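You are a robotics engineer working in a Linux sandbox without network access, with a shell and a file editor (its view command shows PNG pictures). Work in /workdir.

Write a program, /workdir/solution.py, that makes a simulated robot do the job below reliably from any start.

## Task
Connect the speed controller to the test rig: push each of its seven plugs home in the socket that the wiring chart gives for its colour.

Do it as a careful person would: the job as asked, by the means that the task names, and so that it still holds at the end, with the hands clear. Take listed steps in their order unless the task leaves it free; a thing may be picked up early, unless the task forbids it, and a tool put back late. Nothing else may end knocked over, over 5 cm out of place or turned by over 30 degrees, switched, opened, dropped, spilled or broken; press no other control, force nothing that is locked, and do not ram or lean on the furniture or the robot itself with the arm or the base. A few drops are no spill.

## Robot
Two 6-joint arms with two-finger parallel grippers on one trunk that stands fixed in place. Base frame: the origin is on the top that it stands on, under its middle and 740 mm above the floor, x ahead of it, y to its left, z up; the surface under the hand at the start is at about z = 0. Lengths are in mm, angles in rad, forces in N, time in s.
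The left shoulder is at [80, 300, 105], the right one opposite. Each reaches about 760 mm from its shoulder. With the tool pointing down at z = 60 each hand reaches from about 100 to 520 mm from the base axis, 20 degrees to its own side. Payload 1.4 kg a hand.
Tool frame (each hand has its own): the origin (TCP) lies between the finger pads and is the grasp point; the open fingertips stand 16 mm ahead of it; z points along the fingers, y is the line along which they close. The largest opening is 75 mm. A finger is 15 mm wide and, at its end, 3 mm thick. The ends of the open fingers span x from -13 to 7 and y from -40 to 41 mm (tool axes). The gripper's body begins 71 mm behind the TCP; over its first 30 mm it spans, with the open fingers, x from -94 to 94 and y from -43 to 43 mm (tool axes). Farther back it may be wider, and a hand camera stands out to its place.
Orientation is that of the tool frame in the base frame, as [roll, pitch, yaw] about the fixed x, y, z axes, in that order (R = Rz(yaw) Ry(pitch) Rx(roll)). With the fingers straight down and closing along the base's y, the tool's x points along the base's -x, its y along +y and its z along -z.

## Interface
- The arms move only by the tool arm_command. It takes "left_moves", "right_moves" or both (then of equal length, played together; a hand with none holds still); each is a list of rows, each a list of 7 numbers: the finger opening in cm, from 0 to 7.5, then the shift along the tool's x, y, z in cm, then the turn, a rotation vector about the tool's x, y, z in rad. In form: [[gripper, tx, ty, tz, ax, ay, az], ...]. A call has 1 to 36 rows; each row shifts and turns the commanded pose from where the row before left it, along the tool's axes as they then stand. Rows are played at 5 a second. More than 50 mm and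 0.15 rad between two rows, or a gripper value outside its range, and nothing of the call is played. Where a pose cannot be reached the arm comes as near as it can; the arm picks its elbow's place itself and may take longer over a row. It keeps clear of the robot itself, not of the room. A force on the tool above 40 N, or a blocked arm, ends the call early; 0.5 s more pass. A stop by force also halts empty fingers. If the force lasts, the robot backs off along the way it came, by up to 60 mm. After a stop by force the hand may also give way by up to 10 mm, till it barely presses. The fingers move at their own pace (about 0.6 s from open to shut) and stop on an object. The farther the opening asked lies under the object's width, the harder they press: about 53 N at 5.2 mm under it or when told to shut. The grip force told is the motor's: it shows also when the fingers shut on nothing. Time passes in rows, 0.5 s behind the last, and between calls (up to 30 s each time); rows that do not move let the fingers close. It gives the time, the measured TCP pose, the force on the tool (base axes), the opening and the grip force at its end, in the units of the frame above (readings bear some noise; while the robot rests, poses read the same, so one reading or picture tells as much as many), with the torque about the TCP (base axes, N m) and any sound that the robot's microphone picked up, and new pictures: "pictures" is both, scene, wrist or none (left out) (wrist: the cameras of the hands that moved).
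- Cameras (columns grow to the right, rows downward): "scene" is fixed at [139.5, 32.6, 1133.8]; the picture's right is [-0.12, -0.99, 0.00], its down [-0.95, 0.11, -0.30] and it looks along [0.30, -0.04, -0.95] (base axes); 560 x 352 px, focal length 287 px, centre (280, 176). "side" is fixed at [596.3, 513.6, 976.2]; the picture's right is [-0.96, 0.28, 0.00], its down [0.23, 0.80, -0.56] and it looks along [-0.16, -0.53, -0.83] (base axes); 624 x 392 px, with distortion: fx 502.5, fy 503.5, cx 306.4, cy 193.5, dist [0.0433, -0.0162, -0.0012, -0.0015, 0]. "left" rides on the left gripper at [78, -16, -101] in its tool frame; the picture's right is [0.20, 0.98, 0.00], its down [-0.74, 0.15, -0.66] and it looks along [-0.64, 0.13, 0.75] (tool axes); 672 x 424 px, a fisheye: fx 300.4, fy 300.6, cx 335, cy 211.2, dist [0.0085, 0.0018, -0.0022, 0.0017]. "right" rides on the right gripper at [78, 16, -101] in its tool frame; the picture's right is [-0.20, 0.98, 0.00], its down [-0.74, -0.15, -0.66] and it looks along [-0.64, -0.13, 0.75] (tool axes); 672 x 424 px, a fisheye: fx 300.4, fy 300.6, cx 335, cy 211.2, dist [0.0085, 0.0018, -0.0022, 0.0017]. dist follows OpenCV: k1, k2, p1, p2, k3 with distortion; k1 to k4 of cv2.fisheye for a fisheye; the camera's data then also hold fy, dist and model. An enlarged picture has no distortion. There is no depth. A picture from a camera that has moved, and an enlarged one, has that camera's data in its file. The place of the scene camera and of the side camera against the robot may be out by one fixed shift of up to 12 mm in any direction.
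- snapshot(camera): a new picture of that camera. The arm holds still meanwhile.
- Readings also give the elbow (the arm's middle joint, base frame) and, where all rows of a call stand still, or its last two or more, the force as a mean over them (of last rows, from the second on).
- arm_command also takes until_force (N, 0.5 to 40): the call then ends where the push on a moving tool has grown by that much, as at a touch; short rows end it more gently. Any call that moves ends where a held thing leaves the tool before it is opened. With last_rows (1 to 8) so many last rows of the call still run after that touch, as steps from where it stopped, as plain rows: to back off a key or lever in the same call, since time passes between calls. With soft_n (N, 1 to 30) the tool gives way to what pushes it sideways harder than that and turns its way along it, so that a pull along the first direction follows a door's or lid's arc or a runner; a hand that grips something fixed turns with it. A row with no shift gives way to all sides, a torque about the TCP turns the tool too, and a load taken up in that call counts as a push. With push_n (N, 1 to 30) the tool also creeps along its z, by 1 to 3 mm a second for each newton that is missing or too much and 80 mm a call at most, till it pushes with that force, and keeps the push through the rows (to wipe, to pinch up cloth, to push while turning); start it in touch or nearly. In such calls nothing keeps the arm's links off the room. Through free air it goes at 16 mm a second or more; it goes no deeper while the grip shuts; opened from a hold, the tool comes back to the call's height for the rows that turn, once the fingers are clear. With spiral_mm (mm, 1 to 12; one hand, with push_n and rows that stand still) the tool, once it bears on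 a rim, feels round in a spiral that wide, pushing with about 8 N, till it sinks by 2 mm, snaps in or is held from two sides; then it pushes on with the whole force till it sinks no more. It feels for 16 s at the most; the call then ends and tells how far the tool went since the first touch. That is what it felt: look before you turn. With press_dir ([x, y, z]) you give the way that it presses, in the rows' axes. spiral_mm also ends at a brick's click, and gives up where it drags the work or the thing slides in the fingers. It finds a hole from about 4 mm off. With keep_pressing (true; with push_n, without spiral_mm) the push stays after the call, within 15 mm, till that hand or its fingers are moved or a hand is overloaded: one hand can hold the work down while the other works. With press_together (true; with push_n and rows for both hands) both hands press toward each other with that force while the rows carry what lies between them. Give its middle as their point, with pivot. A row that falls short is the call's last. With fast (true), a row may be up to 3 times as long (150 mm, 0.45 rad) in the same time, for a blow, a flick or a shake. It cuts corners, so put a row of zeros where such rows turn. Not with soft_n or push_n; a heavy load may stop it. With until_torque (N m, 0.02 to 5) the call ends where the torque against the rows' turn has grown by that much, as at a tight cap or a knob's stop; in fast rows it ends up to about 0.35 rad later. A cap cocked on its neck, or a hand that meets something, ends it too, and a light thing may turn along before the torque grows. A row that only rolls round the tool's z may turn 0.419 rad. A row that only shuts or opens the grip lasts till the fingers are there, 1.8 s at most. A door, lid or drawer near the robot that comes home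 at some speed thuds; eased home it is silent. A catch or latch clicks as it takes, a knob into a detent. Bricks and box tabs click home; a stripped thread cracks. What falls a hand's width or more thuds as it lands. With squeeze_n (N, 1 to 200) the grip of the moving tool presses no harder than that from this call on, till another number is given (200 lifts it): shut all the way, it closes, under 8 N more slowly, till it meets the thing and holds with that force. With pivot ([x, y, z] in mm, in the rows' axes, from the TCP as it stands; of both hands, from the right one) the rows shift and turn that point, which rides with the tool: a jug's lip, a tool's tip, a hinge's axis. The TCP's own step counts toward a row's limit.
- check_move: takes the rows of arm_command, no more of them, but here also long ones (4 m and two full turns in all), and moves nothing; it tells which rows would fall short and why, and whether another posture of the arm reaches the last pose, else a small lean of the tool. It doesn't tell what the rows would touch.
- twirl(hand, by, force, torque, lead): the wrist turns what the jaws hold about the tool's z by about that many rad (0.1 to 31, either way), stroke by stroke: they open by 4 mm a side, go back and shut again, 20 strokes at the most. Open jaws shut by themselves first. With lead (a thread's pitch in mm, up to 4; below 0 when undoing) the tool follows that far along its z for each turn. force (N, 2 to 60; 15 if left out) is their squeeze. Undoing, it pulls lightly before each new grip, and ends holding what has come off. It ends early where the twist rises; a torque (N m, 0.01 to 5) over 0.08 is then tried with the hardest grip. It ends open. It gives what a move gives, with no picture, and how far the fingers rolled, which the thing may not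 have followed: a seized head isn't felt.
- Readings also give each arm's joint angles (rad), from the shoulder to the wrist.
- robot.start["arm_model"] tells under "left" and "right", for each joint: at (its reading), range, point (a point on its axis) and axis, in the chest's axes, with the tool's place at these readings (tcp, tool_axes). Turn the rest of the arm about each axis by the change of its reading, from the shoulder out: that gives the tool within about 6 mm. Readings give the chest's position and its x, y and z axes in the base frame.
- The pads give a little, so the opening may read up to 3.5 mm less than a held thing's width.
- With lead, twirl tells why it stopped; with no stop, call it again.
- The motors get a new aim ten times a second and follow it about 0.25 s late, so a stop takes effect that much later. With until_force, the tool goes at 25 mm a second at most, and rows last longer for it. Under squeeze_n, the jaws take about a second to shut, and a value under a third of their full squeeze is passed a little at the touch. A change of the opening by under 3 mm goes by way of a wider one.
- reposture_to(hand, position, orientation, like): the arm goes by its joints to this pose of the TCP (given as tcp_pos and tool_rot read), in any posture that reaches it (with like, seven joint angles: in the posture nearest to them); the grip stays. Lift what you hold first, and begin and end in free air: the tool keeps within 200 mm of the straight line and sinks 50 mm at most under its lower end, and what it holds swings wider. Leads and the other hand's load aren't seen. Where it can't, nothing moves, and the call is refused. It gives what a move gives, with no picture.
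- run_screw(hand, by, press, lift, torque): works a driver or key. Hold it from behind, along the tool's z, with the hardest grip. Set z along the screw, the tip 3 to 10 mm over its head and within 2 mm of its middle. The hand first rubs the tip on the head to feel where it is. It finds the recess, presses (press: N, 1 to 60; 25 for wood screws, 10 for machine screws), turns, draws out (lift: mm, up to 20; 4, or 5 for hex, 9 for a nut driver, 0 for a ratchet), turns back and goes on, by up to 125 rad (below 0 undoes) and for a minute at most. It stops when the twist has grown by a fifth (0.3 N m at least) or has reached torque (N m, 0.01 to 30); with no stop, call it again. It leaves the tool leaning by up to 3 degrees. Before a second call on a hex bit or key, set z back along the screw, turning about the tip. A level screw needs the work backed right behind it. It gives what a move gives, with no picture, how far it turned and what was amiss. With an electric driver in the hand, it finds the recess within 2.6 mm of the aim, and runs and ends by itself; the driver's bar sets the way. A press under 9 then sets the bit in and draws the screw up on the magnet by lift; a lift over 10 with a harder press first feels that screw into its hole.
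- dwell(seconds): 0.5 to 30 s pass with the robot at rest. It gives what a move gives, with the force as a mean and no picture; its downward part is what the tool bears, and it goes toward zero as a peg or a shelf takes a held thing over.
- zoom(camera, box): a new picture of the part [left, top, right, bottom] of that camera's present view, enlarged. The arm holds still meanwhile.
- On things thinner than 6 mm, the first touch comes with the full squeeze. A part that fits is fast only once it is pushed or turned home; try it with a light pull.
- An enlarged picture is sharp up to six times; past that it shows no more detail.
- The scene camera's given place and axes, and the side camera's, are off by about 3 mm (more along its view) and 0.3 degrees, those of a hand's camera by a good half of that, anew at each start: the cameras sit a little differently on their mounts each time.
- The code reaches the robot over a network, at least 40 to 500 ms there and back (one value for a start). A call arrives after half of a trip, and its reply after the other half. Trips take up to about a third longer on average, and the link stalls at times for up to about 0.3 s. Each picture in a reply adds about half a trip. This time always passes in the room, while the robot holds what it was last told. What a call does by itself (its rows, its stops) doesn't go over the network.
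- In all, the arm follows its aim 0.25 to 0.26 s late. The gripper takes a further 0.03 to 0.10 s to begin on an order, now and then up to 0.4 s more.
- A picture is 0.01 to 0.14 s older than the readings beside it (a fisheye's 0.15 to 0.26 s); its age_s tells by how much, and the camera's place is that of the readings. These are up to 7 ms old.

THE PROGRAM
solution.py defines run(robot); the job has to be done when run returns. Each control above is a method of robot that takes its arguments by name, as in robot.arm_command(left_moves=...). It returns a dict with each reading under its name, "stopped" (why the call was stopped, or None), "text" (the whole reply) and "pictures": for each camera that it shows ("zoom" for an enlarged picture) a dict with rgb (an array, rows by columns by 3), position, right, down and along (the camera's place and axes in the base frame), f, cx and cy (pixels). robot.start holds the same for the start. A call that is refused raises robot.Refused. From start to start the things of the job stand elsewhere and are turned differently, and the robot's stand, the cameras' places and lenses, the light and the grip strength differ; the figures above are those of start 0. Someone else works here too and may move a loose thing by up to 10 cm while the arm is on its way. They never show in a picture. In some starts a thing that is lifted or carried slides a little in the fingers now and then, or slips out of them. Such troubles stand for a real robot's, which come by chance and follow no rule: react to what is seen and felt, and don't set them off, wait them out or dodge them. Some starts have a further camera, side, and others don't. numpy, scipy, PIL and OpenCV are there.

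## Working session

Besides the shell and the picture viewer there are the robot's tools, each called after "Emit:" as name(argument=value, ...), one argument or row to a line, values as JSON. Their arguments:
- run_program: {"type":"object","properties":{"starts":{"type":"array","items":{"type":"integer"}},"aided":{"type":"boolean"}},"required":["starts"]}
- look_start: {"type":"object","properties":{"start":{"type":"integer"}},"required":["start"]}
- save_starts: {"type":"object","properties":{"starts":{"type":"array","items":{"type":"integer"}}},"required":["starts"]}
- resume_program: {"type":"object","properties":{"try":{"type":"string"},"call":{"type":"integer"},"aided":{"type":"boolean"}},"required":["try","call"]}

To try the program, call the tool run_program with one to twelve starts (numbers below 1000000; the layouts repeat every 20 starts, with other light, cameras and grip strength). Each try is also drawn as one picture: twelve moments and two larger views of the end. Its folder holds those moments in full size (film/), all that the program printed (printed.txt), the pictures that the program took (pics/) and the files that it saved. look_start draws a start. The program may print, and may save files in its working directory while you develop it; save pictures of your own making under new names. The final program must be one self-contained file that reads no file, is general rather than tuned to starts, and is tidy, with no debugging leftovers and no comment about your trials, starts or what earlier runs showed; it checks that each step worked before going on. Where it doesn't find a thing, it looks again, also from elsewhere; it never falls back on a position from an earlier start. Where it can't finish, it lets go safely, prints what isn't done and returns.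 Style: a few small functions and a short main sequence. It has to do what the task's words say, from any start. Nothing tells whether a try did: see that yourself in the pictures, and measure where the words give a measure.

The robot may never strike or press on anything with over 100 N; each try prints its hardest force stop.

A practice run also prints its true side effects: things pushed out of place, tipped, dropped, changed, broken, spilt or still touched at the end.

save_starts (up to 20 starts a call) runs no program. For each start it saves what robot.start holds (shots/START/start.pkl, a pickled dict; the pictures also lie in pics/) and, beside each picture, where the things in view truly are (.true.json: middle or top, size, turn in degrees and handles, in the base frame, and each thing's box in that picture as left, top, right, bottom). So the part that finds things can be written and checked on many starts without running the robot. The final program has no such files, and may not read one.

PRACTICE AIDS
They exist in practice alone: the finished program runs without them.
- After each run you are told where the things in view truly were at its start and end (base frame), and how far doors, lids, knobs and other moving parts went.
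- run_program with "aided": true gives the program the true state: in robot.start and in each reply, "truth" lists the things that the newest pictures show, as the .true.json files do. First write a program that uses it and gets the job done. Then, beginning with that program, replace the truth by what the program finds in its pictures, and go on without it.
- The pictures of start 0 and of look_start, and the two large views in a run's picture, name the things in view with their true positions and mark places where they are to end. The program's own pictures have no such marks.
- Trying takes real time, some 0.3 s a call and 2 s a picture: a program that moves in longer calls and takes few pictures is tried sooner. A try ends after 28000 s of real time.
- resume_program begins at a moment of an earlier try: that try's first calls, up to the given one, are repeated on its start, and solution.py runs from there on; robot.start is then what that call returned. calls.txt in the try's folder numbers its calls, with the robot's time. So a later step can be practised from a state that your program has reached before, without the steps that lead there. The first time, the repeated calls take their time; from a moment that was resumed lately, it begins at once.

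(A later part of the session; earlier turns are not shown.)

Emit:
run_program(
  starts=[100,101,102,103,104,145,106,107,108,109,110,111],
)

```text
start 100: the program ran to its end; ended at 683 s after 400 calls; force stops 0; side effects: none; picture: runs/023_start100/film.png
truly, at the start (base frame, mm): green loom lead middle [304.0, -110.0, 4.0]; green loom plug middle [338.0, -46.0, 8.0], turned 3.0 degrees; purple loom lead middle [333.0, -127.0, 4.0]; purple loom plug middle [435.0, -69.0, 8.0], turned 1.0 degrees; yellow loom lead middle [260.0, -160.0, 4.0]; yellow loom plug middle [373.0, -212.0, 8.0], turned -86.0 degrees; orange loom lead middle [255.0, -187.0, 4.0]; orange loom plug middle [388.0, -254.0, 8.0], turned -92.0 degrees; blue loom lead middle [311.0, 144.0, 4.0]; blue loom plug middle [342.0, 63.0, 8.0], turned 180.0 degrees; red loom lead middle [298.0, 185.0, 4.0]; red loom plug middle [378.0, 117.0, 8.0], turned -178.0 degrees; white loom lead middle [272.0, 217.0, 4.0]; white loom plug middle [417.0, 267.0, 8.0], turned -87.0 degrees; scrap tray middle [335.0, 480.0, 13.0], turned -93.0 degrees; brass thumb nut middle [285.0, 662.0, 110.0], turned -90.0 degrees
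truly, at the end (base frame, mm): green loom lead middle [360.0, -84.0, 14.0]; green loom plug middle [483.0, -55.0, 38.0], turned -89.0 degrees; purple loom lead middle [328.0, -152.0, 11.0]; purple loom plug middle [482.0, -205.0, 37.0], turned -90.0 degrees; yellow loom lead middle [334.0, -125.0, 14.0]; yellow loom plug middle [483.0, -130.0, 38.0], turned -90.0 degrees; orange loom lead middle [348.0, -15.0, 13.0]; orange loom plug middle [483.0, 95.0, 38.0], turned -90.0 degrees; blue loom lead middle [346.0, 158.0, 15.0]; blue loom plug middle [483.0, 170.0, 38.0], turned -89.0 degrees; red loom lead middle [351.0, 110.0, 10.0]; red loom plug middle [483.0, 20.0, 38.0], turned -90.0 degrees; white loom lead middle [309.0, 206.0, 4.0]; white loom plug middle [471.0, 239.0, 8.0], turned -89.0 degrees; scrap tray middle [335.0, 480.0, 13.0], turned -93.0 degrees; brass thumb nut middle [285.0, 662.0, 110.0], turned -90.0 degrees
white plug: the hand cannot get at it
white plug: the hand cannot get at it
white plug: the hand cannot get at it
white plug: the hand cannot get at it
white plug: the hand cannot get at it
white plug: the hand cannot get at it
white plug: the hand cannot get at it
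white plug: the hand cannot get at it
white plug: the hand cannot get at it
white plug: the hand cannot get at it
white plug: the hand cannot get at it
white plug: the hand cannot get at it
white plug: the hand cannot get at it
white plug: the hand cannot get at it
white plug: the hand cannot get at it
white plug: the hand cannot get at it
white plug: the hand cannot get at it
white plug: the hand cannot get at it
white plug: the hand cannot get at it
white plug: the hand cannot get at it
Not connected: white

start 101: the program ran to its end; ended at 575 s after 264 calls; force stops 0; side effects: none; picture: runs/023_start101/film.png
truly, at the start (base frame, mm): green loom lead middle [314.0, -101.0, 4.0]; green loom plug middle [355.0, -23.0, 8.0], turned -6.0 degrees; purple loom lead middle [340.0, -139.0, 4.0]; purple loom plug middle [448.0, -102.0, 8.0], turned -3.0 degrees; yellow loom lead middle [263.0, -156.0, 4.0]; yellow loom plug middle [379.0, -203.0, 8.0], turned -89.0 degrees; orange loom lead middle [244.0, -191.0, 4.0]; orange loom plug middle [365.0, -272.0, 8.0], turned -92.0 degrees; blue loom lead middle [309.0, 155.0, 4.0]; blue loom plug middle [357.0, 89.0, 8.0], turned -178.0 degrees; red loom lead middle [322.0, 177.0, 4.0]; red loom plug middle [412.0, 103.0, 8.0], turned 177.0 degrees; white loom lead middle [276.0, 232.0, 4.0]; white loom plug middle [415.0, 321.0, 8.0], turned -97.0 degrees; scrap tray middle [335.0, 480.0, 13.0], turned -93.0 degrees; brass thumb nut middle [285.0, 662.0, 110.0], turned -90.0 degrees
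truly, at the end (base frame, mm): green loom lead middle [359.0, -83.0, 14.0]; green loom plug middle [483.0, -55.0, 38.0], turned -89.0 degrees; purple loom lead middle [331.0, -156.0, 11.0]; purple loom plug middle [483.0, -205.0, 38.0], turned -89.0 degrees; yellow loom lead middle [334.0, -125.0, 15.0]; yellow loom plug middle [483.0, -130.0, 38.0], turned -90.0 degrees; orange loom lead middle [348.0, -16.0, 13.0]; orange loom plug middle [483.0, 95.0, 38.0], turned -89.0 degrees; blue loom lead middle [347.0, 159.0, 15.0]; blue loom plug middle [483.0, 170.0, 38.0], turned -90.0 degrees; red loom lead middle [350.0, 109.0, 10.0]; red loom plug middle [483.0, 20.0, 38.0], turned -90.0 degrees; white loom lead middle [314.0, 205.0, 10.0]; white loom plug middle [483.0, 245.0, 38.0], turned -90.0 degrees; scrap tray middle [335.0, 480.0, 13.0], turned -93.0 degrees; brass thumb nut middle [285.0, 662.0, 110.0], turned -90.0 degrees
All seven plugs are home.

start 102: the program ran to its end; ended at 578 s after 363 calls; force stops 0; side effects: none; picture: runs/023_start102/film.png
truly, at the start (base frame, mm): green loom lead middle [326.0, -43.0, 4.0]; green loom plug middle [371.0, 41.0, 8.0], turned -3.0 degrees; purple loom lead middle [337.0, -98.0, 4.0]; purple loom plug middle [441.0, -76.0, 8.0], turned 0.0 degrees; yellow loom lead middle [297.0, -112.0, 4.0]; yellow loom plug middle [429.0, -180.0, 8.0], turned -85.0 degrees; orange loom lead middle [281.0, -142.0, 4.0]; orange loom plug middle [426.0, -225.0, 8.0], turned -85.0 degrees; blue loom lead middle [308.0, 205.0, 4.0]; blue loom plug middle [355.0, 140.0, 8.0], turned -179.0 degrees; red loom lead middle [317.0, 240.0, 4.0]; red loom plug middle [409.0, 184.0, 8.0], turned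 -180.0 degrees; white loom lead middle [276.0, 268.0, 4.0]; white loom plug middle [423.0, 311.0, 8.0], turned -98.0 degrees; scrap tray middle [335.0, 530.0, 13.0], turned -93.0 degrees; brass thumb nut middle [285.0, 712.0, 110.0], turned -90.0 degrees
truly, at the end (base frame, mm): green loom lead middle [358.0, -33.0, 14.0]; green loom plug middle [483.0, -5.0, 37.0], turned -89.0 degrees; purple loom lead middle [331.0, -107.0, 11.0]; purple loom plug middle [483.0, -155.0, 38.0], turned -89.0 degrees; yellow loom lead middle [332.0, -75.0, 15.0]; yellow loom plug middle [483.0, -80.0, 38.0], turned -90.0 degrees; orange loom lead middle [348.0, 35.0, 12.0]; orange loom plug middle [483.0, 145.0, 38.0], turned -90.0 degrees; blue loom lead middle [347.0, 209.0, 15.0]; blue loom plug middle [483.0, 220.0, 38.0], turned -90.0 degrees; red loom lead middle [350.0, 159.0, 11.0]; red loom plug middle [483.0, 70.0, 38.0], turned -90.0 degrees; white loom lead middle [316.0, 255.0, 11.0]; white loom plug middle [483.0, 295.0, 38.0], turned -90.0 degrees; scrap tray middle [335.0, 530.0, 13.0], turned -93.0 degrees; brass thumb nut middle [285.0, 712.0, 110.0], turned -90.0 degrees
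yellow plug: it does not go in
All seven plugs are home.

start 103: the program ran to its end; ended at 625 s after 304 calls; force stops 0; side effects: none; picture: runs/023_start103/film.png
truly, at the start (base frame, mm): green loom lead middle [327.0, -95.0, 4.0]; green loom plug middle [369.0, -14.0, 8.0], turned 3.0 degrees; purple loom lead middle [317.0, -140.0, 4.0]; purple loom plug middle [402.0, -91.0, 8.0], turned 1.0 degrees; yellow loom lead middle [281.0, -161.0, 4.0]; yellow loom plug middle [407.0, -218.0, 8.0], turned -84.0 degrees; orange loom lead middle [269.0, -196.0, 4.0]; orange loom plug middle [404.0, -299.0, 8.0], turned -93.0 degrees; blue loom lead middle [313.0, 136.0, 4.0]; blue loom plug middle [346.0, 48.0, 8.0], turned -172.0 degrees; red loom lead middle [313.0, 183.0, 4.0]; red loom plug middle [405.0, 115.0, 8.0], turned -174.0 degrees; white loom lead middle [278.0, 231.0, 4.0]; white loom plug middle [421.0, 322.0, 8.0], turned -88.0 degrees; scrap tray middle [335.0, 480.0, 13.0], turned -93.0 degrees; brass thumb nut middle [285.0, 662.0, 110.0], turned -90.0 degrees
truly, at the end (base frame, mm): green loom lead middle [359.0, -83.0, 13.0]; green loom plug middle [483.0, -55.0, 38.0], turned -90.0 degrees; purple loom lead middle [330.0, -156.0, 11.0]; purple loom plug middle [483.0, -205.0, 38.0], turned -90.0 degrees; yellow loom lead middle [332.0, -124.0, 15.0]; yellow loom plug middle [483.0, -130.0, 38.0], turned -90.0 degrees; orange loom lead middle [347.0, -14.0, 12.0]; orange loom plug middle [483.0, 95.0, 38.0], turned -90.0 degrees; blue loom lead middle [346.0, 158.0, 15.0]; blue loom plug middle [483.0, 170.0, 38.0], turned -90.0 degrees; red loom lead middle [352.0, 110.0, 11.0]; red loom plug middle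 [483.0, 20.0, 38.0], turned -91.0 degrees; white loom lead middle [314.0, 204.0, 11.0]; white loom plug middle [483.0, 245.0, 38.0], turned -90.0 degrees; scrap tray middle [335.0, 480.0, 13.0], turned -93.0 degrees; brass thumb nut middle [285.0, 662.0, 110.0], turned -90.0 degrees
All seven plugs are home.

start 104: the program ran to its end; ended at 458 s after 264 calls; force stops 0; side effects: none; picture: runs/023_start104/film.png
truly, at the start (base frame, mm): green loom lead middle [329.0, -86.0, 4.0]; green loom plug middle [372.0, 4.0, 8.0], turned -4.0 degrees; purple loom lead middle [314.0, -150.0, 4.0]; purple loom plug middle [399.0, -119.0, 8.0], turned 5.0 degrees; yellow loom lead middle [288.0, -157.0, 4.0]; yellow loom plug middle [420.0, -215.0, 8.0], turned -96.0 degrees; orange loom lead middle [256.0, -189.0, 4.0]; orange loom plug middle [387.0, -257.0, 8.0], turned -88.0 degrees; blue loom lead middle [308.0, 161.0, 4.0]; blue loom plug middle [364.0, 106.0, 8.0], turned -177.0 degrees; red loom lead middle [332.0, 179.0, 4.0]; red loom plug middle [433.0, 114.0, 8.0], turned 176.0 degrees; white loom lead middle [274.0, 221.0, 4.0]; white loom plug middle [419.0, 280.0, 8.0], turned -91.0 degrees; scrap tray middle [335.0, 480.0, 13.0], turned -93.0 degrees; motor leaflet middle [589.0, 700.0, 133.0], turned -90.0 degrees
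truly, at the end (base frame, mm): green loom lead middle [358.0, -83.0, 14.0]; green loom plug middle [483.0, -55.0, 38.0], turned -90.0 degrees; purple loom lead middle [330.0, -156.0, 11.0]; purple loom plug middle [483.0, -205.0, 38.0], turned -90.0 degrees; yellow loom lead middle [332.0, -124.0, 15.0]; yellow loom plug middle [483.0, -130.0, 38.0], turned -90.0 degrees; orange loom lead middle [350.0, -15.0, 12.0]; orange loom plug middle [483.0, 95.0, 38.0], turned -90.0 degrees; blue loom lead middle [347.0, 159.0, 15.0]; blue loom plug middle [483.0, 170.0, 38.0], turned -91.0 degrees; red loom lead middle [349.0, 108.0, 10.0]; red loom plug middle [483.0, 20.0, 38.0], turned -89.0 degrees; white loom lead middle [316.0, 205.0, 11.0]; white loom plug middle [483.0, 245.0, 38.0], turned -90.0 degrees; scrap tray middle [335.0, 480.0, 13.0], turned -93.0 degrees
All seven plugs are home.

start 145: the program ran to its end; ended at 478 s after 258 calls; force stops 0; side effects: none; picture: runs/023_start145/film.png
truly, at the start (base frame, mm): green loom lead middle [225.0, -83.0, 4.0]; green loom plug middle [257.0, 11.0, 8.0], turned -4.0 degrees; purple loom lead middle [212.0, -151.0, 4.0]; purple loom plug middle [297.0, -123.0, 8.0], turned 4.0 degrees; yellow loom lead middle [192.0, -160.0, 4.0]; yellow loom plug middle [325.0, -227.0, 8.0], turned -91.0 degrees; orange loom lead middle [161.0, -190.0, 4.0]; orange loom plug middle [296.0, -265.0, 8.0], turned -89.0 degrees; blue loom lead middle [209.0, 153.0, 4.0]; blue loom plug middle [247.0, 85.0, 8.0], turned 175.0 degrees; red loom lead middle [210.0, 197.0, 4.0]; red loom plug middle [293.0, 151.0, 8.0], turned 174.0 degrees; white loom lead middle [186.0, 231.0, 4.0]; white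 loom plug middle [332.0, 326.0, 8.0], turned -91.0 degrees; scrap tray middle [235.0, 480.0, 13.0], turned -93.0 degrees; motor leaflet middle [489.0, 700.0, 133.0], turned -90.0 degrees
truly, at the end (base frame, mm): green loom lead middle [257.0, -83.0, 14.0]; green loom plug middle [383.0, -55.0, 38.0], turned -89.0 degrees; purple loom lead middle [230.0, -156.0, 11.0]; purple loom plug middle [383.0, -205.0, 38.0], turned -90.0 degrees; yellow loom lead middle [231.0, -124.0, 15.0]; yellow loom plug middle [383.0, -130.0, 38.0], turned -90.0 degrees; orange loom lead middle [247.0, -13.0, 12.0]; orange loom plug middle [383.0, 95.0, 38.0], turned -90.0 degrees; blue loom lead middle [247.0, 159.0, 15.0]; blue loom plug middle [383.0, 170.0, 38.0], turned -90.0 degrees; red loom lead middle [251.0, 109.0, 10.0]; red loom plug middle [383.0, 20.0, 38.0], turned -89.0 degrees; white loom lead middle [214.0, 204.0, 10.0]; white loom plug middle [383.0, 245.0, 38.0], turned -90.0 degrees; scrap tray middle [235.0, 480.0, 13.0], turned -93.0 degrees; brass thumb nut middle [185.0, 662.0, 110.0], turned -90.0 degrees
All seven plugs are home.

start 106: the program ran to its end; ended at 540 s after 315 calls; force stops 0; side effects: none; picture: runs/023_start106/film.png
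truly, at the start (base frame, mm): green loom lead middle [319.0, -137.0, 4.0]; green loom plug middle [346.0, -47.0, 8.0], turned -3.0 degrees; purple loom lead middle [344.0, -174.0, 4.0]; purple loom plug middle [443.0, -112.0, 8.0], turned 3.0 degrees; yellow loom lead middle [282.0, -207.0, 4.0]; yellow loom plug middle [410.0, -261.0, 8.0], turned -94.0 degrees; orange loom lead middle [258.0, -239.0, 4.0]; orange loom plug middle [391.0, -315.0, 8.0], turned -94.0 degrees; blue loom lead middle [312.0, 98.0, 4.0]; blue loom plug middle [351.0, 23.0, 8.0], turned -180.0 degrees; red loom lead middle [336.0, 132.0, 4.0]; red loom plug middle [453.0, 75.0, 8.0], turned -174.0 degrees; white loom lead middle [262.0, 178.0, 4.0]; white loom plug middle [398.0, 263.0, 8.0], turned -85.0 degrees; scrap tray middle [335.0, 430.0, 13.0], turned -93.0 degrees; brass thumb nut middle [285.0, 612.0, 110.0], turned -90.0 degrees
truly, at the end (base frame, mm): green loom lead middle [357.0, -133.0, 14.0]; green loom plug middle [483.0, -105.0, 38.0], turned -90.0 degrees; purple loom lead middle [330.0, -206.0, 11.0]; purple loom plug middle [483.0, -255.0, 38.0], turned -89.0 degrees; yellow loom lead middle [332.0, -175.0, 16.0]; yellow loom plug middle [483.0, -180.0, 38.0], turned -90.0 degrees; orange loom lead middle [349.0, -65.0, 12.0]; orange loom plug middle [483.0, 45.0, 38.0], turned -91.0 degrees; blue loom lead middle [347.0, 109.0, 15.0]; blue loom plug middle [483.0, 120.0, 38.0], turned -90.0 degrees; red loom lead middle [350.0, 58.0, 10.0]; red loom plug middle [483.0, -30.0, 38.0], turned -89.0 degrees; white loom lead middle [316.0, 155.0, 11.0]; white loom plug middle [483.0, 195.0, 38.0], turned -90.0 degrees; scrap tray middle [335.0, 430.0, 13.0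], turned -93.0 degrees; brass thumb nut middle [285.0, 612.0, 110.0], turned -90.0 degrees
All seven plugs are home.

start 107: the program ran to its end; ended at 555 s after 273 calls; force stops 0; side effects: none; picture: runs/023_start107/film.png
truly, at the start (base frame, mm): green loom lead middle [332.0, -34.0, 4.0]; green loom plug middle [362.0, 58.0, 8.0], turned 8.0 degrees; purple loom lead middle [350.0, -84.0, 4.0]; purple loom plug middle [453.0, -42.0, 8.0], turned 5.0 degrees; yellow loom lead middle [304.0, -104.0, 4.0]; yellow loom plug middle [444.0, -150.0, 8.0], turned -84.0 degrees; orange loom lead middle [246.0, -138.0, 4.0]; orange loom plug middle [369.0, -199.0, 8.0], turned -83.0 degrees; blue loom lead middle [305.0, 196.0, 4.0]; blue loom plug middle [329.0, 119.0, 8.0], turned 175.0 degrees; red loom lead middle [309.0, 240.0, 4.0]; red loom plug middle [391.0, 182.0, 8.0], turned 176.0 degrees; white loom lead middle [278.0, 271.0, 4.0]; white loom plug middle [427.0, 328.0, 8.0], turned -93.0 degrees; scrap tray middle [335.0, 530.0, 13.0], turned -93.0 degrees; brass thumb nut middle [285.0, 712.0, 110.0], turned -90.0 degrees
truly, at the end (base frame, mm): green loom lead middle [358.0, -33.0, 14.0]; green loom plug middle [483.0, -5.0, 38.0], turned -89.0 degrees; purple loom lead middle [331.0, -106.0, 11.0]; purple loom plug middle [483.0, -155.0, 38.0], turned -90.0 degrees; yellow loom lead middle [332.0, -74.0, 15.0]; yellow loom plug middle [483.0, -80.0, 38.0], turned -90.0 degrees; orange loom lead middle [348.0, 35.0, 12.0]; orange loom plug middle [483.0, 145.0, 38.0], turned -90.0 degrees; blue loom lead middle [346.0, 209.0, 15.0]; blue loom plug middle [483.0, 220.0, 38.0], turned -90.0 degrees; red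 loom lead middle [352.0, 159.0, 10.0]; red loom plug middle [483.0, 70.0, 38.0], turned -90.0 degrees; white loom lead middle [315.0, 255.0, 11.0]; white loom plug middle [483.0, 295.0, 38.0], turned -90.0 degrees; scrap tray middle [335.0, 530.0, 13.0], turned -93.0 degrees; brass thumb nut middle [285.0, 712.0, 110.0], turned -90.0 degrees
All seven plugs are home.

start 108: the program ran to its end; ended at 506 s after 275 calls; force stops 0; side effects: none; picture: runs/023_start108/film.png
truly, at the start (base frame, mm): green loom lead middle [307.0, -53.0, 4.0]; green loom plug middle [341.0, 23.0, 8.0], turned -3.0 degrees; purple loom lead middle [328.0, -74.0, 4.0]; purple loom plug middle [416.0, -1.0, 8.0], turned -1.0 degrees; yellow loom lead middle [303.0, -102.0, 4.0]; yellow loom plug middle [442.0, -140.0, 8.0], turned -83.0 degrees; orange loom lead middle [259.0, -144.0, 4.0]; orange loom plug middle [390.0, -226.0, 8.0], turned -84.0 degrees; blue loom lead middle [325.0, 194.0, 4.0]; blue loom plug middle [367.0, 116.0, 8.0], turned 173.0 degrees; red loom lead middle [303.0, 253.0, 4.0]; red loom plug middle [390.0, 219.0, 8.0], turned 179.0 degrees; white loom lead middle [272.0, 274.0, 4.0]; white loom plug middle [416.0, 338.0, 8.0], turned -92.0 degrees; scrap tray middle [335.0, 530.0, 13.0], turned -93.0 degrees; brass thumb nut middle [285.0, 712.0, 110.0], turned -90.0 degrees
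truly, at the end (base frame, mm): green loom lead middle [359.0, -33.0, 14.0]; green loom plug middle [483.0, -5.0, 38.0], turned -90.0 degrees; purple loom lead middle [329.0, -105.0, 11.0]; purple loom plug middle [483.0, -155.0, 38.0], turned -90.0 degrees; yellow loom lead middle [331.0, -74.0, 15.0]; yellow loom plug middle [483.0, -80.0, 38.0], turned -90.0 degrees; orange loom lead middle [348.0, 35.0, 12.0]; orange loom plug middle [483.0, 145.0, 38.0], turned -90.0 degrees; blue loom lead middle [347.0, 209.0, 15.0]; blue loom plug middle [483.0, 220.0, 38.0], turned -90.0 degrees; red loom lead middle [350.0, 159.0, 10.0]; red loom plug middle [483.0, 70.0, 38.0], turned -90.0 degrees; white loom lead middle [316.0, 255.0, 11.0]; white loom plug middle [483.0, 295.0, 38.0], turned -90.0 degrees; scrap tray middle [335.0, 530.0, 13.0], turned -93.0 degrees; brass thumb nut middle [285.0, 712.0, 110.0], turned -90.0 degrees
All seven plugs are home.

start 109: the program ran to its end; ended at 478 s after 270 calls; force stops 0; side effects: none; picture: runs/023_start109/film.png
truly, at the start (base frame, mm): green loom lead middle [283.0, -93.0, 4.0]; green loom plug middle [329.0, -11.0, 8.0], turned 4.0 degrees; purple loom lead middle [273.0, -140.0, 4.0]; purple loom plug middle [362.0, -94.0, 8.0], turned 5.0 degrees; yellow loom lead middle [245.0, -148.0, 5.0]; yellow loom plug middle [381.0, -179.0, 8.0], turned -92.0 degrees; orange loom lead middle [198.0, -194.0, 4.0]; orange loom plug middle [321.0, -288.0, 8.0], turned -94.0 degrees; blue loom lead middle [244.0, 154.0, 4.0]; blue loom plug middle [278.0, 87.0, 8.0], turned -173.0 degrees; red loom lead middle [283.0, 183.0, 4.0]; red loom plug middle [406.0, 135.0, 8.0], turned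 -175.0 degrees; white loom lead middle [226.0, 232.0, 4.0]; white loom plug middle [367.0, 319.0, 8.0], turned -96.0 degrees; scrap tray middle [285.0, 480.0, 13.0], turned -93.0 degrees; brass thumb nut middle [235.0, 662.0, 110.0], turned -90.0 degrees
truly, at the end (base frame, mm): green loom lead middle [309.0, -83.0, 14.0]; green loom plug middle [433.0, -55.0, 38.0], turned -89.0 degrees; purple loom lead middle [280.0, -155.0, 11.0]; purple loom plug middle [433.0, -205.0, 38.0], turned -90.0 degrees; yellow loom lead middle [282.0, -125.0, 16.0]; yellow loom plug middle [433.0, -130.0, 38.0], turned -90.0 degrees; orange loom lead middle [297.0, -14.0, 13.0]; orange loom plug middle [433.0, 95.0, 38.0], turned -90.0 degrees; blue loom lead middle [297.0, 159.0, 15.0]; blue loom plug middle [433.0, 170.0, 38.0], turned -90.0 degrees; red loom lead middle [298.0, 107.0, 10.0]; red loom plug middle [433.0, 20.0, 38.0], turned -91.0 degrees; white loom lead middle [264.0, 205.0, 11.0]; white loom plug middle [433.0, 245.0, 38.0], turned -90.0 degrees; scrap tray middle [285.0, 480.0, 13.0], turned -93.0 degrees; brass thumb nut middle [235.0, 662.0, 110.0], turned -90.0 degrees
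All seven plugs are home.

start 110: the program ran to its end; ended at 524 s after 277 calls; force stops 0; side effects: none; picture: runs/023_start110/film.png
truly, at the start (base frame, mm): green loom lead middle [329.0, -83.0, 4.0]; green loom plug middle [359.0, 9.0, 8.0], turned 4.0 degrees; purple loom lead middle [328.0, -142.0, 4.0]; purple loom plug middle [433.0, -105.0, 8.0], turned -6.0 degrees; yellow loom lead middle [279.0, -157.0, 4.0]; yellow loom plug middle [405.0, -214.0, 8.0], turned -97.0 degrees; orange loom lead middle [263.0, -192.0, 4.0]; orange loom plug middle [399.0, -274.0, 8.0], turned -88.0 degrees; blue loom lead middle [317.0, 149.0, 4.0]; blue loom plug middle [369.0, 76.0, 8.0], turned -176.0 degrees; red loom lead middle [306.0, 199.0, 4.0]; red loom plug middle [391.0, 157.0, 8.0], turned 177.0 degrees; white loom lead middle [260.0, 233.0, 4.0]; white loom plug middle [390.0, 321.0, 8.0], turned -97.0 degrees; scrap tray middle [335.0, 480.0, 13.0], turned -93.0 degrees; brass thumb nut middle [285.0, 662.0, 110.0], turned -90.0 degrees
truly, at the end (base frame, mm): green loom lead middle [358.0, -83.0, 14.0]; green loom plug middle [483.0, -55.0, 38.0], turned -89.0 degrees; purple loom lead middle [329.0, -155.0, 11.0]; purple loom plug middle [483.0, -205.0, 38.0], turned -90.0 degrees; yellow loom lead middle [332.0, -125.0, 16.0]; yellow loom plug middle [483.0, -130.0, 38.0], turned -90.0 degrees; orange loom lead middle [348.0, -14.0, 12.0]; orange loom plug middle [483.0, 95.0, 38.0], turned -90.0 degrees; blue loom lead middle [346.0, 158.0, 15.0]; blue loom plug middle [483.0, 170.0, 38.0], turned -89.0 degrees; red loom lead middle [351.0, 110.0, 10.0]; red loom plug middle [483.0, 20.0, 38.0], turned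 -91.0 degrees; white loom lead middle [315.0, 205.0, 11.0]; white loom plug middle [483.0, 245.0, 38.0], turned -90.0 degrees; scrap tray middle [335.0, 480.0, 13.0], turned -93.0 degrees; brass thumb nut middle [285.0, 662.0, 110.0], turned -90.0 degrees
All seven plugs are home.

start 111: the program ran to its end; ended at 535 s after 268 calls; force stops 0; side effects: none; picture: runs/023_start111/film.png
truly, at the start (base frame, mm): green loom lead middle [321.0, -101.0, 4.0]; green loom plug middle [370.0, -25.0, 8.0], turned -4.0 degrees; purple loom lead middle [305.0, -149.0, 4.0]; purple loom plug middle [379.0, -113.0, 8.0], turned 8.0 degrees; yellow loom lead middle [262.0, -162.0, 4.0]; yellow loom plug middle [374.0, -223.0, 8.0], turned -92.0 degrees; orange loom lead middle [291.0, -193.0, 6.0]; orange loom plug middle [437.0, -297.0, 8.0], turned -94.0 degrees; blue loom lead middle [317.0, 135.0, 4.0]; blue loom plug middle [345.0, 45.0, 8.0], turned -179.0 degrees; red loom lead middle [342.0, 178.0, 4.0]; red loom plug middle [450.0, 116.0, 8.0], turned 177.0 degrees; white loom lead middle [290.0, 218.0, 4.0]; white loom plug middle [446.0, 267.0, 8.0], turned -97.0 degrees; scrap tray middle [335.0, 480.0, 13.0], turned -93.0 degrees; brass thumb nut middle [285.0, 662.0, 110.0], turned -90.0 degrees
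truly, at the end (base frame, mm): green loom lead middle [359.0, -83.0, 13.0]; green loom plug middle [483.0, -55.0, 38.0], turned -89.0 degrees; purple loom lead middle [331.0, -157.0, 11.0]; purple loom plug middle [483.0, -205.0, 38.0], turned -90.0 degrees; yellow loom lead middle [335.0, -125.0, 13.0]; yellow loom plug middle [483.0, -130.0, 38.0], turned -90.0 degrees; orange loom lead middle [350.0, -15.0, 12.0]; orange loom plug middle [483.0, 95.0, 38.0], turned -90.0 degrees; blue loom lead middle [346.0, 158.0, 15.0]; blue loom plug middle [483.0, 170.0, 38.0], turned -90.0 degrees; red loom lead middle [350.0, 109.0, 8.0]; red loom plug middle [483.0, 20.0, 38.0], turned -91.0 degrees; white loom lead middle [314.0, 205.0, 11.0]; white loom plug middle [483.0, 245.0, 38.0], turned -90.0 degrees; scrap tray middle [335.0, 480.0, 13.0], turned -93.0 degrees; brass thumb nut middle [285.0, 662.0, 110.0], turned -90.0 degrees
All seven plugs are home.
```

```bash
cd /workdir && md5sum solution.py && wc -l solution.py && ls runs/023_start100 && cat runs/023_start100/printed.txt | head -40 && wc -l runs/023_start100/calls.txt && ls runs/023_start100/pics | head -100 | tr '\n' ' '
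```

```text
4c0435eb86c2b21a2ec1ef16e3424f31  solution.py
1309 solution.py
calls.txt
film
film.png
pics
printed.txt
solution.py
white plug: the hand cannot get at it
white plug: the hand cannot get at it
white plug: the hand cannot get at it
white plug: the hand cannot get at it
white plug: the hand cannot get at it
white plug: the hand cannot get at it
white plug: the hand cannot get at it
white plug: the hand cannot get at it
white plug: the hand cannot get at it
white plug: the hand cannot get at it
white plug: the hand cannot get at it
white plug: the hand cannot get at it
white plug: the hand cannot get at it
white plug: the hand cannot get at it
white plug: the hand cannot get at it
white plug: the hand cannot get at it
white plug: the hand cannot get at it
white plug: the hand cannot get at it
white plug: the hand cannot get at it
white plug: the hand cannot get at it
Not connected: white
400 runs/023_start100/calls.txt
000_left.json 000_left.png 000_right.json 000_right.png 000_scene.json 000_scene.png 000_side.json 000_side.png 003_zoom.json 003_zoom.png 006_zoom.json 006_zoom.png 008_zoom.json 008_zoom.png 013_zoom.json 013_zoom.png 015_zoom.json 015_zoom.png 018_zoom.json 018_zoom.png 022_zoom.json 022_zoom.png 026_zoom.json 026_zoom.png 029_zoom.json 029_zoom.png 030_zoom.json 030_zoom.png 031_zoom.json 031_zoom.png 033_zoom.json 033_zoom.png 037_zoom.json 037_zoom.png 041_zoom.json 041_zoom.png 045_zoom.json 045_zoom.png 048_zoom.json 048_zoom.png 059_zoom.json 059_zoom.png 061_zoom.json 061_zoom.png 064_zoom.json 064_zoom.png 070_zoom.json 070_zoom.png 071_zoom.json 071_zoom.png 074_zoom.json 074_zoom.png 075_zoom.json 075_zoom.png 094_zoom.json 094_zoom.png 097_zoom.json 097_zoom.png 106_zoom.json 106_zoom.png 109_zoom.json 109_zoom.png 112_zoom.json 112_zoom.png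 121_zoom.json 121_zoom.png 122_zoom.json 122_zoom.png 125_zoom.json 125_zoom.png 126_zoom.json 126_zoom.png 143_zoom.json 143_zoom.png 146_zoom.json 146_zoom.png 156_zoom.json 156_zoom.png 157_zoom.json 157_zoom.png 159_zoom.json 159_zoom.png 160_zoom.json 160_zoom.png 180_zoom.json 180_zoom.png 182_zoom.json 182_zoom.png 187_zoom.json 187_zoom.png 188_zoom.json 188_zoom.png 191_zoom.json 191_zoom.png 192_zoom.json 192_zoom.png 210_zoom.json 210_zoom.png 212_zoom.json 212_zoom.png 
```

```bash
cd /workdir && cat src/f_steps.py
```

```text
# ---------------------------------------------------------------- looking round

def take_turn(job, arm):
    """Let this arm alone, or none, work over the bench: draw back the other if it is out."""
    other = job.active
    if other not in (None, arm):
        other.opening = 75.0
        other.go(raised(other.tool(), TRAVEL_Z), inv(other.bench) @ hand_pose((290, 325 * other.sign, 185), 0, 15))
    job.active = arm


def calibrate_camera(arm):
    """Correct the hand camera's given place, by the fingertips against three parts of the light wall."""
    drawn_back, places = hand_pose((260, 315 * arm.sign, 150), 0, 5), []
    arm.go(drawn_back)
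    for x, y, z in ((400, 260, 240), (390, 215, 285), (380, 290, 320)):
        arm.go(hand_pose((x, y * arm.sign, z), 0, 60))
        places.append(arm.find_camera())
    arm.go(drawn_back)
    note('    mount shift', (np.array(places) - arm.mount[:3, 3]).round(1).tolist())  # dev
    arm.mount = pose(np.median(places, axis=0) - arm.mount[:3, 3]) @ arm.mount


def find_rig(arm):
    """Fix the arm's bench frame.  Till then, its poses are in the base frame."""
    for x, y, z, tilt in ((300, 90, 200, 40), (240, 40, 190, 33), (210, 20, 200, 33), (330, 60, 230, 36)):
        arm.go(hand_pose((x, y * arm.sign, z), -8 * arm.sign, tilt))
        view = arm.look(box_corners((x + 190, 0, 35), (0, 420, 45)))
        seen, share, information = search_rig(view, view.camera[2, :3])
        note(arm.side, 'rig share %.2f' % share)  # dev
        if share > 0.95:
            bench = view.camera @ seen
            arm.bench = level((*bench[:2, 3], 0), heading(bench))
            arm.learn(seen, information)
            return
    raise Setback("the rig was not found")


def read_wiring(arm):
    """Each colour's socket, by the labels and the chart; from other places if the words are not clear."""
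    for y, z, tilt in ((110, 420, 68), (40, 420, 72), (190, 420, 64), (90, 370, 76), (140, 450, 70)):
        arm.go(hand_pose((-110, y - 20, 220), -8, 30))
        words = []
        for group in np.split(SOCKET_Y, (2, 5)):
            view = arm.look(box_corners((18, group.mean(), 45), (25, 120, 35)))
            arm.sight_rig(view, (), (25, 0))
            words += [label_word(view, socket) for socket in group]
        arm.go(hand_pose((-130, y, z), -0.1 * y, tilt))
        wiring = match_words(chart_rows(arm.look(box_corners(CHART_GUESS, (0, 330, 200)))), words)
        arm.go(hand_pose((-150, 130, 220), 0, 28))
        if wiring:
            return wiring
    raise Setback("the wiring chart could not be read")


def look_over(job, arm, y, x=-190, z=190, tilt=15):
    """Look down on the bench round y and note where the loose plugs lie."""
    take_turn(job, arm)
    arm.opening = 75.0
    arm.go(raised(arm.tool(), TRAVEL_Z), hand_pose((x, arm.sign * max(arm.sign * y, 60), z), 0, tilt))
    view = arm.look(box_corners((x + 5 * tilt + 10, y, 0), (125, 210, 0)))
    arm.sight_rig(view, job.taken(), (25, 0))
    for colour in set(COLOURS) - job.home:
        found = plug_on_bench(view, colour, 0.45)
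        if found is not None:
            job.lying[colour] = found
            job.first_y.setdefault(colour, found[1, 3])
            note('    see [%d]' % view.n, colour, view.score, tw(found)[[0, 1, 2, 3, 5]])  # dev
    return view


def search(job):
    """Look for the plugs whose place is not known, from one place after another."""
    for place, y in itertools.product(((-190, 190, 15), (-130, 160, 12), (-200, 135, 0)), (170, 40, 310)):
        for arm in sorted(job.arms, key=lambda arm: arm is not job.active):
            if job.missing():
                look_over(job, arm, arm.sign * y, *place)


def is_home(plug, seat):
    return plug[0, 3] > seat[0, 3] - HOME_GAP and abs(plug[1, 3] - seat[1, 3]) < HOME_GAP


def look_at_socket(job, arm, colour):
    """The pose of the plug in this colour's socket, or None; of two looks, the one that is deeper."""
    seat, seen = job.seat(colour), []
    take_turn(job, arm)
    arm.opening = 75.0
    for offset in ((-50, 0, 85), (-25, 12 * arm.sign, 55)):
        arm.go(raised(arm.tool(), 100), pose(offset) @ seat @ GRIP)
        view = arm.look(box_corners(seat[:3, 3], (30, 75, 35)))
        arm.sight_rig(view, job.taken())
        plug = plug_in_socket(view, seat)
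        note('  check [%d]' % view.n, colour, view.score, None if plug is None else tw(inv(seat) @ plug)[:3])  # dev
        if plug is not None and is_home(plug, seat):
            return plug
        seen += [] if plug is None else [plug]
    return max(seen, key=lambda plug: plug[0, 3], default=None)


# ---------------------------------------------------------------- handling a plug

def measure_grip(arm, grip):
    """Where the held plug sits in the hand, if it is held well."""
    view = arm.look(apply(arm.tool() @ grip, box_corners((0, 0, 0), (22, 22, 18))))
    found = plug_in_hand(view, arm.mount, grip)
    note('    in hand [%d]' % view.n, view.score, None if found is None else tw(GRIP @ found)[[0, 1, 2, 4]], 'gap', arm.gap)  # dev
    if found is None or not arm.holds_plug() or (np.abs(twist(GRIP @ found)) > (7, 3, 6, 0.2, 0.25, 0.2)).any():
        raise Setback("it does not sit well in the fingers")
    return found


def grasp(arm, tool):
    """Come down to this pose and shut the fingers on the plug."""
    arm.go(pose((0, 0, 25)) @ tool, tool, speed=15)
    arm.settle(tool, 1.5, tries=3)
    arm.set_fingers(0)
    note('    closed', arm.gap, tw(inv(tool) @ arm.tool()))  # dev
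    if not arm.holds_plug():
        raise Setback("the fingers did not close on the plug alone")


def look_closely(job, arm, colour, plug, tool):
    """Hover over this grip and see where the plug lies now."""
    above = pose((0, 0, HOVER)) @ tool
    arm.go(raised(arm.tool(), TRAVEL_Z), raised(above, TRAVEL_Z), above)
    view = arm.look(np.vstack([apply(plug, box_corners((0, 0, 0), (50, 50, 0))),
                               box_corners((0, apply(plug, (40, 0, 0))[1], SOCKET_Z), (0, 60, 20))]))
    arm.sight_rig(view, job.taken())
    found = plug_on_bench(view, colour, 0.28)
    if found is None:
        raise Setback("it is no longer where it was")
    note('    plug [%d]' % view.n, view.score, tw(inv(plug) @ found), 'opening', arm.opening)  # dev
    return found


def pick(job, arm, colour):
    """Take the plug off the bench, looking at it again from close by till it is where it was thought."""
    plug, steady = job.lying.pop(colour), False
    for _ in range(4):
        grip = plan_grip(job, arm, colour, plug)
        if grip is None:  # it may have been seen the wrong way round
            plug, steady = level(plug[:3, 3], heading(plug) + 180), False
            grip = plan_grip(job, arm, colour, plug)
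        if grip is None:
            break
        tool, arm.opening = grip
        if steady:
            return grasp(arm, tool)
        found = look_closely(job, arm, colour, plug, tool)
        steady = np.linalg.norm(found[:3, 3] - plug[:3, 3]) < 12 and unit(found[:2, 0]) @ unit(plug[:2, 0]) > 0.95
        plug = found
    raise Setback("the hand cannot get at it")


def carry(arm, goal):
    """Lift the plug over the others, clear of the rig, and bring it to the goal."""
    start = raised(arm.tool() @ inv(GRIP), CARRY_Z)
    clear = pose((min(0.0, -60 - start[0, 3]), 0, 0)) @ start
    arm.go(*(at @ GRIP for at in (start, clear, raised(goal, CARRY_Z), goal)), speed=12, until_force=SNAG_FORCE)
    note('    carried', arm.force, 'gap', arm.gap)  # dev
    if not arm.holds_plug():
        raise Setback("it slipped on the way")


def let_go(arm):
    """Open the fingers and draw them up and away."""
    arm.set_fingers(32.0)
    arm.go(pose((0, 0, HOVER)) @ arm.tool() @ pose((0, 0, -10)), speed=15)


def lay_down(arm, spot):
    carry(arm, pose((0, 0, 6)) @ spot)
    arm.go(spot @ GRIP, speed=3)
    let_go(arm)


def nose_offset(job, arm, colour, grip):
    """How far the held plug's nose is from where it will be at home."""
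    return apply(inv(job.seat(colour)) @ arm.tool() @ grip, (NOSE_TIP, 0, 0)) - (NOSE_TIP, 0, 0)


def line_up(job, arm, colour, grip):
    """Bring the nose to the socket's mouth, measuring plug and socket on the way."""
    sighted = False
    for depth, slacks in ((-40, (8, 0)), (-16, (0,))):
        arm.settle(job.seat(colour, depth) @ inv(grip), 2, tries=2)
        grip = measure_grip(arm, grip)
        view = arm.look(box_corners(job.seat(colour, BODY_FRONT)[:3, 3], (0, 120, 40)))
        held = np.zeros_like(view.hand)
        paint(held, view.pixels(apply(inv(arm.mount) @ grip, box_corners((3, 0, 0), (25, 12, 10)))), 1.0)
        sighted |= arm.sight_rig(view, job.taken(), slacks, held)
    if not sighted:
        raise Setback("the socket is not to be seen")
    for _ in range(5):
        arm.go(job.seat(colour, -14) @ inv(grip))
        if np.linalg.norm(nose_offset(job, arm, colour, grip)[1:]) < 0.8:
            break
    note('    tip', nose_offset(job, arm, colour, grip), _)  # dev
    return grip


def bear(job, arm, colour, grip, aim, *forces):
    """Aim the held plug at this offset from home and bear on it; return the offset that it then has."""
    if not arm.holds_plug():
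        raise Setback("it slipped at the socket")
    arm.press(pose(aim) @ job.seat(colour) @ inv(grip), apply(grip, (20, 0, 0)), *forces)
    note('    press', np.round(aim, 1), forces, 'tip', nose_offset(job, arm, colour, grip), arm.force)  # dev
    return nose_offset(job, arm, colour, grip)


def feel_in(job, arm, colour, grip):
    """Ease the nose into the socket, correcting the aim as it bears on the rim; tell whether it went in."""
    aside = np.zeros(3)
    for depth, forces in [(-11, (1, 2, 2))] * 2 + [(-8, (3, 4, 4)), (-6, (5, 6, 6, 6)), (-6, (2, 6, 6, 6))]:
        offset = bear(job, arm, colour, grip, aside + (depth, 0, 0), *forces)
        if offset[0] > -6.5:
            return True
        aside -= offset * (0, 0.7, 0.7)
    return False


def push_home(job, arm, colour, grip):
    """Push the plug in till it snaps and try it with a light pull; tell whether it holds."""
    push = functools.partial(bear, job, arm, colour, grip)
    for force in PUSH_FORCES:
        rest = push((0, 0, 0), force, force, 0)
        if arm.latched:
            break
    push(rest, -PULL_FORCE, -PULL_FORCE)
    holds = push(rest, 0, 0)[0] > rest[0] - 2.5
    push((0, 0, 0), 8, 8, 0, 0)
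    return holds and arm.latched


def insert(job, arm, colour):
    """Seat the plug that is held in front of its socket.  One that sticks is left there, to be taken anew."""
    grip = inv(GRIP)
    for _ in range(3):
        grip, arm.latched = line_up(job, arm, colour, grip), False
        if feel_in(job, arm, colour, grip):
            if push_home(job, arm, colour, grip):
                job.home.add(colour)
            return let_go(arm)
        bear(job, arm, colour, grip, (-18, 0, 0), -PULL_FORCE, 0, 0)
    raise Setback("it does not go in")


def reseat(job, arm, colour, plug, afresh):
    """Take hold of a plug that is in its socket but not home; push it on, or else draw it out and seat it anew."""
    arm.opening, arm.latched = 36.0, colour in job.home
    grasp(arm, job.seat(colour, plug[0, 3] + BODY_FRONT) @ GRIP)
    if not afresh and push_home(job, arm, colour, inv(GRIP)):
        job.home.add(colour)
        return let_go(arm)
    job.home.discard(colour)
    bear(job, arm, colour, inv(GRIP), (-18, 0, 0), -PULL_FORCE, 0, 0)
    insert(job, arm, colour)


def put_back(arm, place):
    """After a setback, bring what is still held back to its place, or else just down, and lift the hand."""
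    if arm.opening == 0 and arm.gap > 10 and np.linalg.norm((arm.tool() - place @ GRIP)[:3, 3]) > 15:
        with contextlib.suppress(Setback):
            carry(arm, pose((0, 0, 6)) @ place)
        with contextlib.suppress(Setback):
            here = arm.tool() @ inv(GRIP)
            low = level((min(here[0, 3], -35), here[1, 3], 10), heading(here)) @ GRIP
            arm.go(raised(low, arm.tool()[2, 3]), low, speed=6, until_force=SNAG_FORCE)
    let_go(arm)


@contextlib.contextmanager
def attempt(job, arm, colour, place):
    """Run a step on a plug; if it fails, put the plug back and find out where things lie now."""
    try:
        yield
    except job.troubles as trouble:
        print(f"{colour} plug: {trouble}")
        note('!!', colour, trouble)  # dev
        job.setbacks[colour] += 1
        job.lying.pop(colour, None)
        put_back(arm, place)
        look_over(job, arm, place[1, 3])
        search(job)


# ---------------------------------------------------------------- the job

def survey(job):
    """Find the rig with both arms, read the wiring and find the plugs."""
    for arm in job.arms:
        calibrate_camera(arm)
    for arm in reversed(job.arms):
        take_turn(job, arm)
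        find_rig(arm)
    job.wiring = read_wiring(job.active)
    search(job)


def move_plug(job, colour, wish, takers=(), makes_way_for=None):
    """Lay a plug on a free spot near the wished pose, where the takers can get at it too."""
    arm, plug = arm_for(job, colour), job.lying[colour]
    with attempt(job, arm, colour, plug):
        view = look_over(job, arm, (plug[1, 3] + 2 * wish[1, 3]) / 3)
        spot = free_spot(job, view, colour, wish, [arm, *takers], makes_way_for)
        pick(job, arm, colour)
        lay_down(arm, spot)
        look_over(job, arm, spot[1, 3])
        search(job)


def work_on(job, colour):
    """Do the next thing for this plug: clear its way, pass it to the other hand, or seat it."""
    blockers = [other for other in in_the_way(job, colour) if (other, colour) not in job.laid_aside]
    arm, able, plug = arm_for(job, colour), job.inserters(colour), job.lying[colour]
    note('==', colour, 'subject', blockers[0] if blockers else colour, arm.side, 'blockers', blockers)  # dev
    if blockers:
        job.laid_aside.add((blockers[0], colour))
        move_plug(job, blockers[0], job.lying[blockers[0]], makes_way_for=colour)
    elif arm not in able:
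        move_plug(job, colour, relay_place(job, colour, able[0]), able[:1])
    else:
        with attempt(job, arm, colour, plug):
            look_over(job, arm, plug[1, 3])
            pick(job, arm, colour)
            carry(arm, job.seat(colour, -40))
            insert(job, arm, colour)
        if colour in job.missing():
            check_socket(job, colour)
            search(job)


def check_socket(job, colour):
    """See whether this plug is home, and seat it again if it is only partly in."""
    arm = job.inserters(colour)[0]
    for tries in range(3):
        plug = look_at_socket(job, arm, colour)
        if plug is not None and colour in job.home and is_home(plug, job.seat(colour)):
            return
        if plug is None or tries == 2:
            return job.home.discard(colour)
        with attempt(job, arm, colour, level((-80, plug[1, 3], 8))):
            reseat(job, arm, colour, plug, afresh=tries > 0)


def connect_all(job):
    """Seat plug after plug; check the sockets when one is heard to pop out, and at the end."""
    for _ in range(MOST_STEPS):
        if not job.lying or any(arm.popped for arm in job.arms):
            for colour in sorted(set(COLOURS) - set(job.lying), key=job.wiring.get):
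                check_socket(job, colour)
            for arm in job.arms:
                arm.popped = False
            search(job)
        if not job.lying:
            return
        work_on(job, next_colour(job))


def run(robot):
    job = Job(robot)
    try:
        survey(job)
        connect_all(job)
    except job.troubles as trouble:
        print(f"Giving up: {trouble}")
    with contextlib.suppress(*job.troubles):
        take_turn(job, None)
    undone = [colour for colour in COLOURS if colour not in job.home]
    print("Not connected: " + ", ".join(undone) if undone else "All seven plugs are home.")
```

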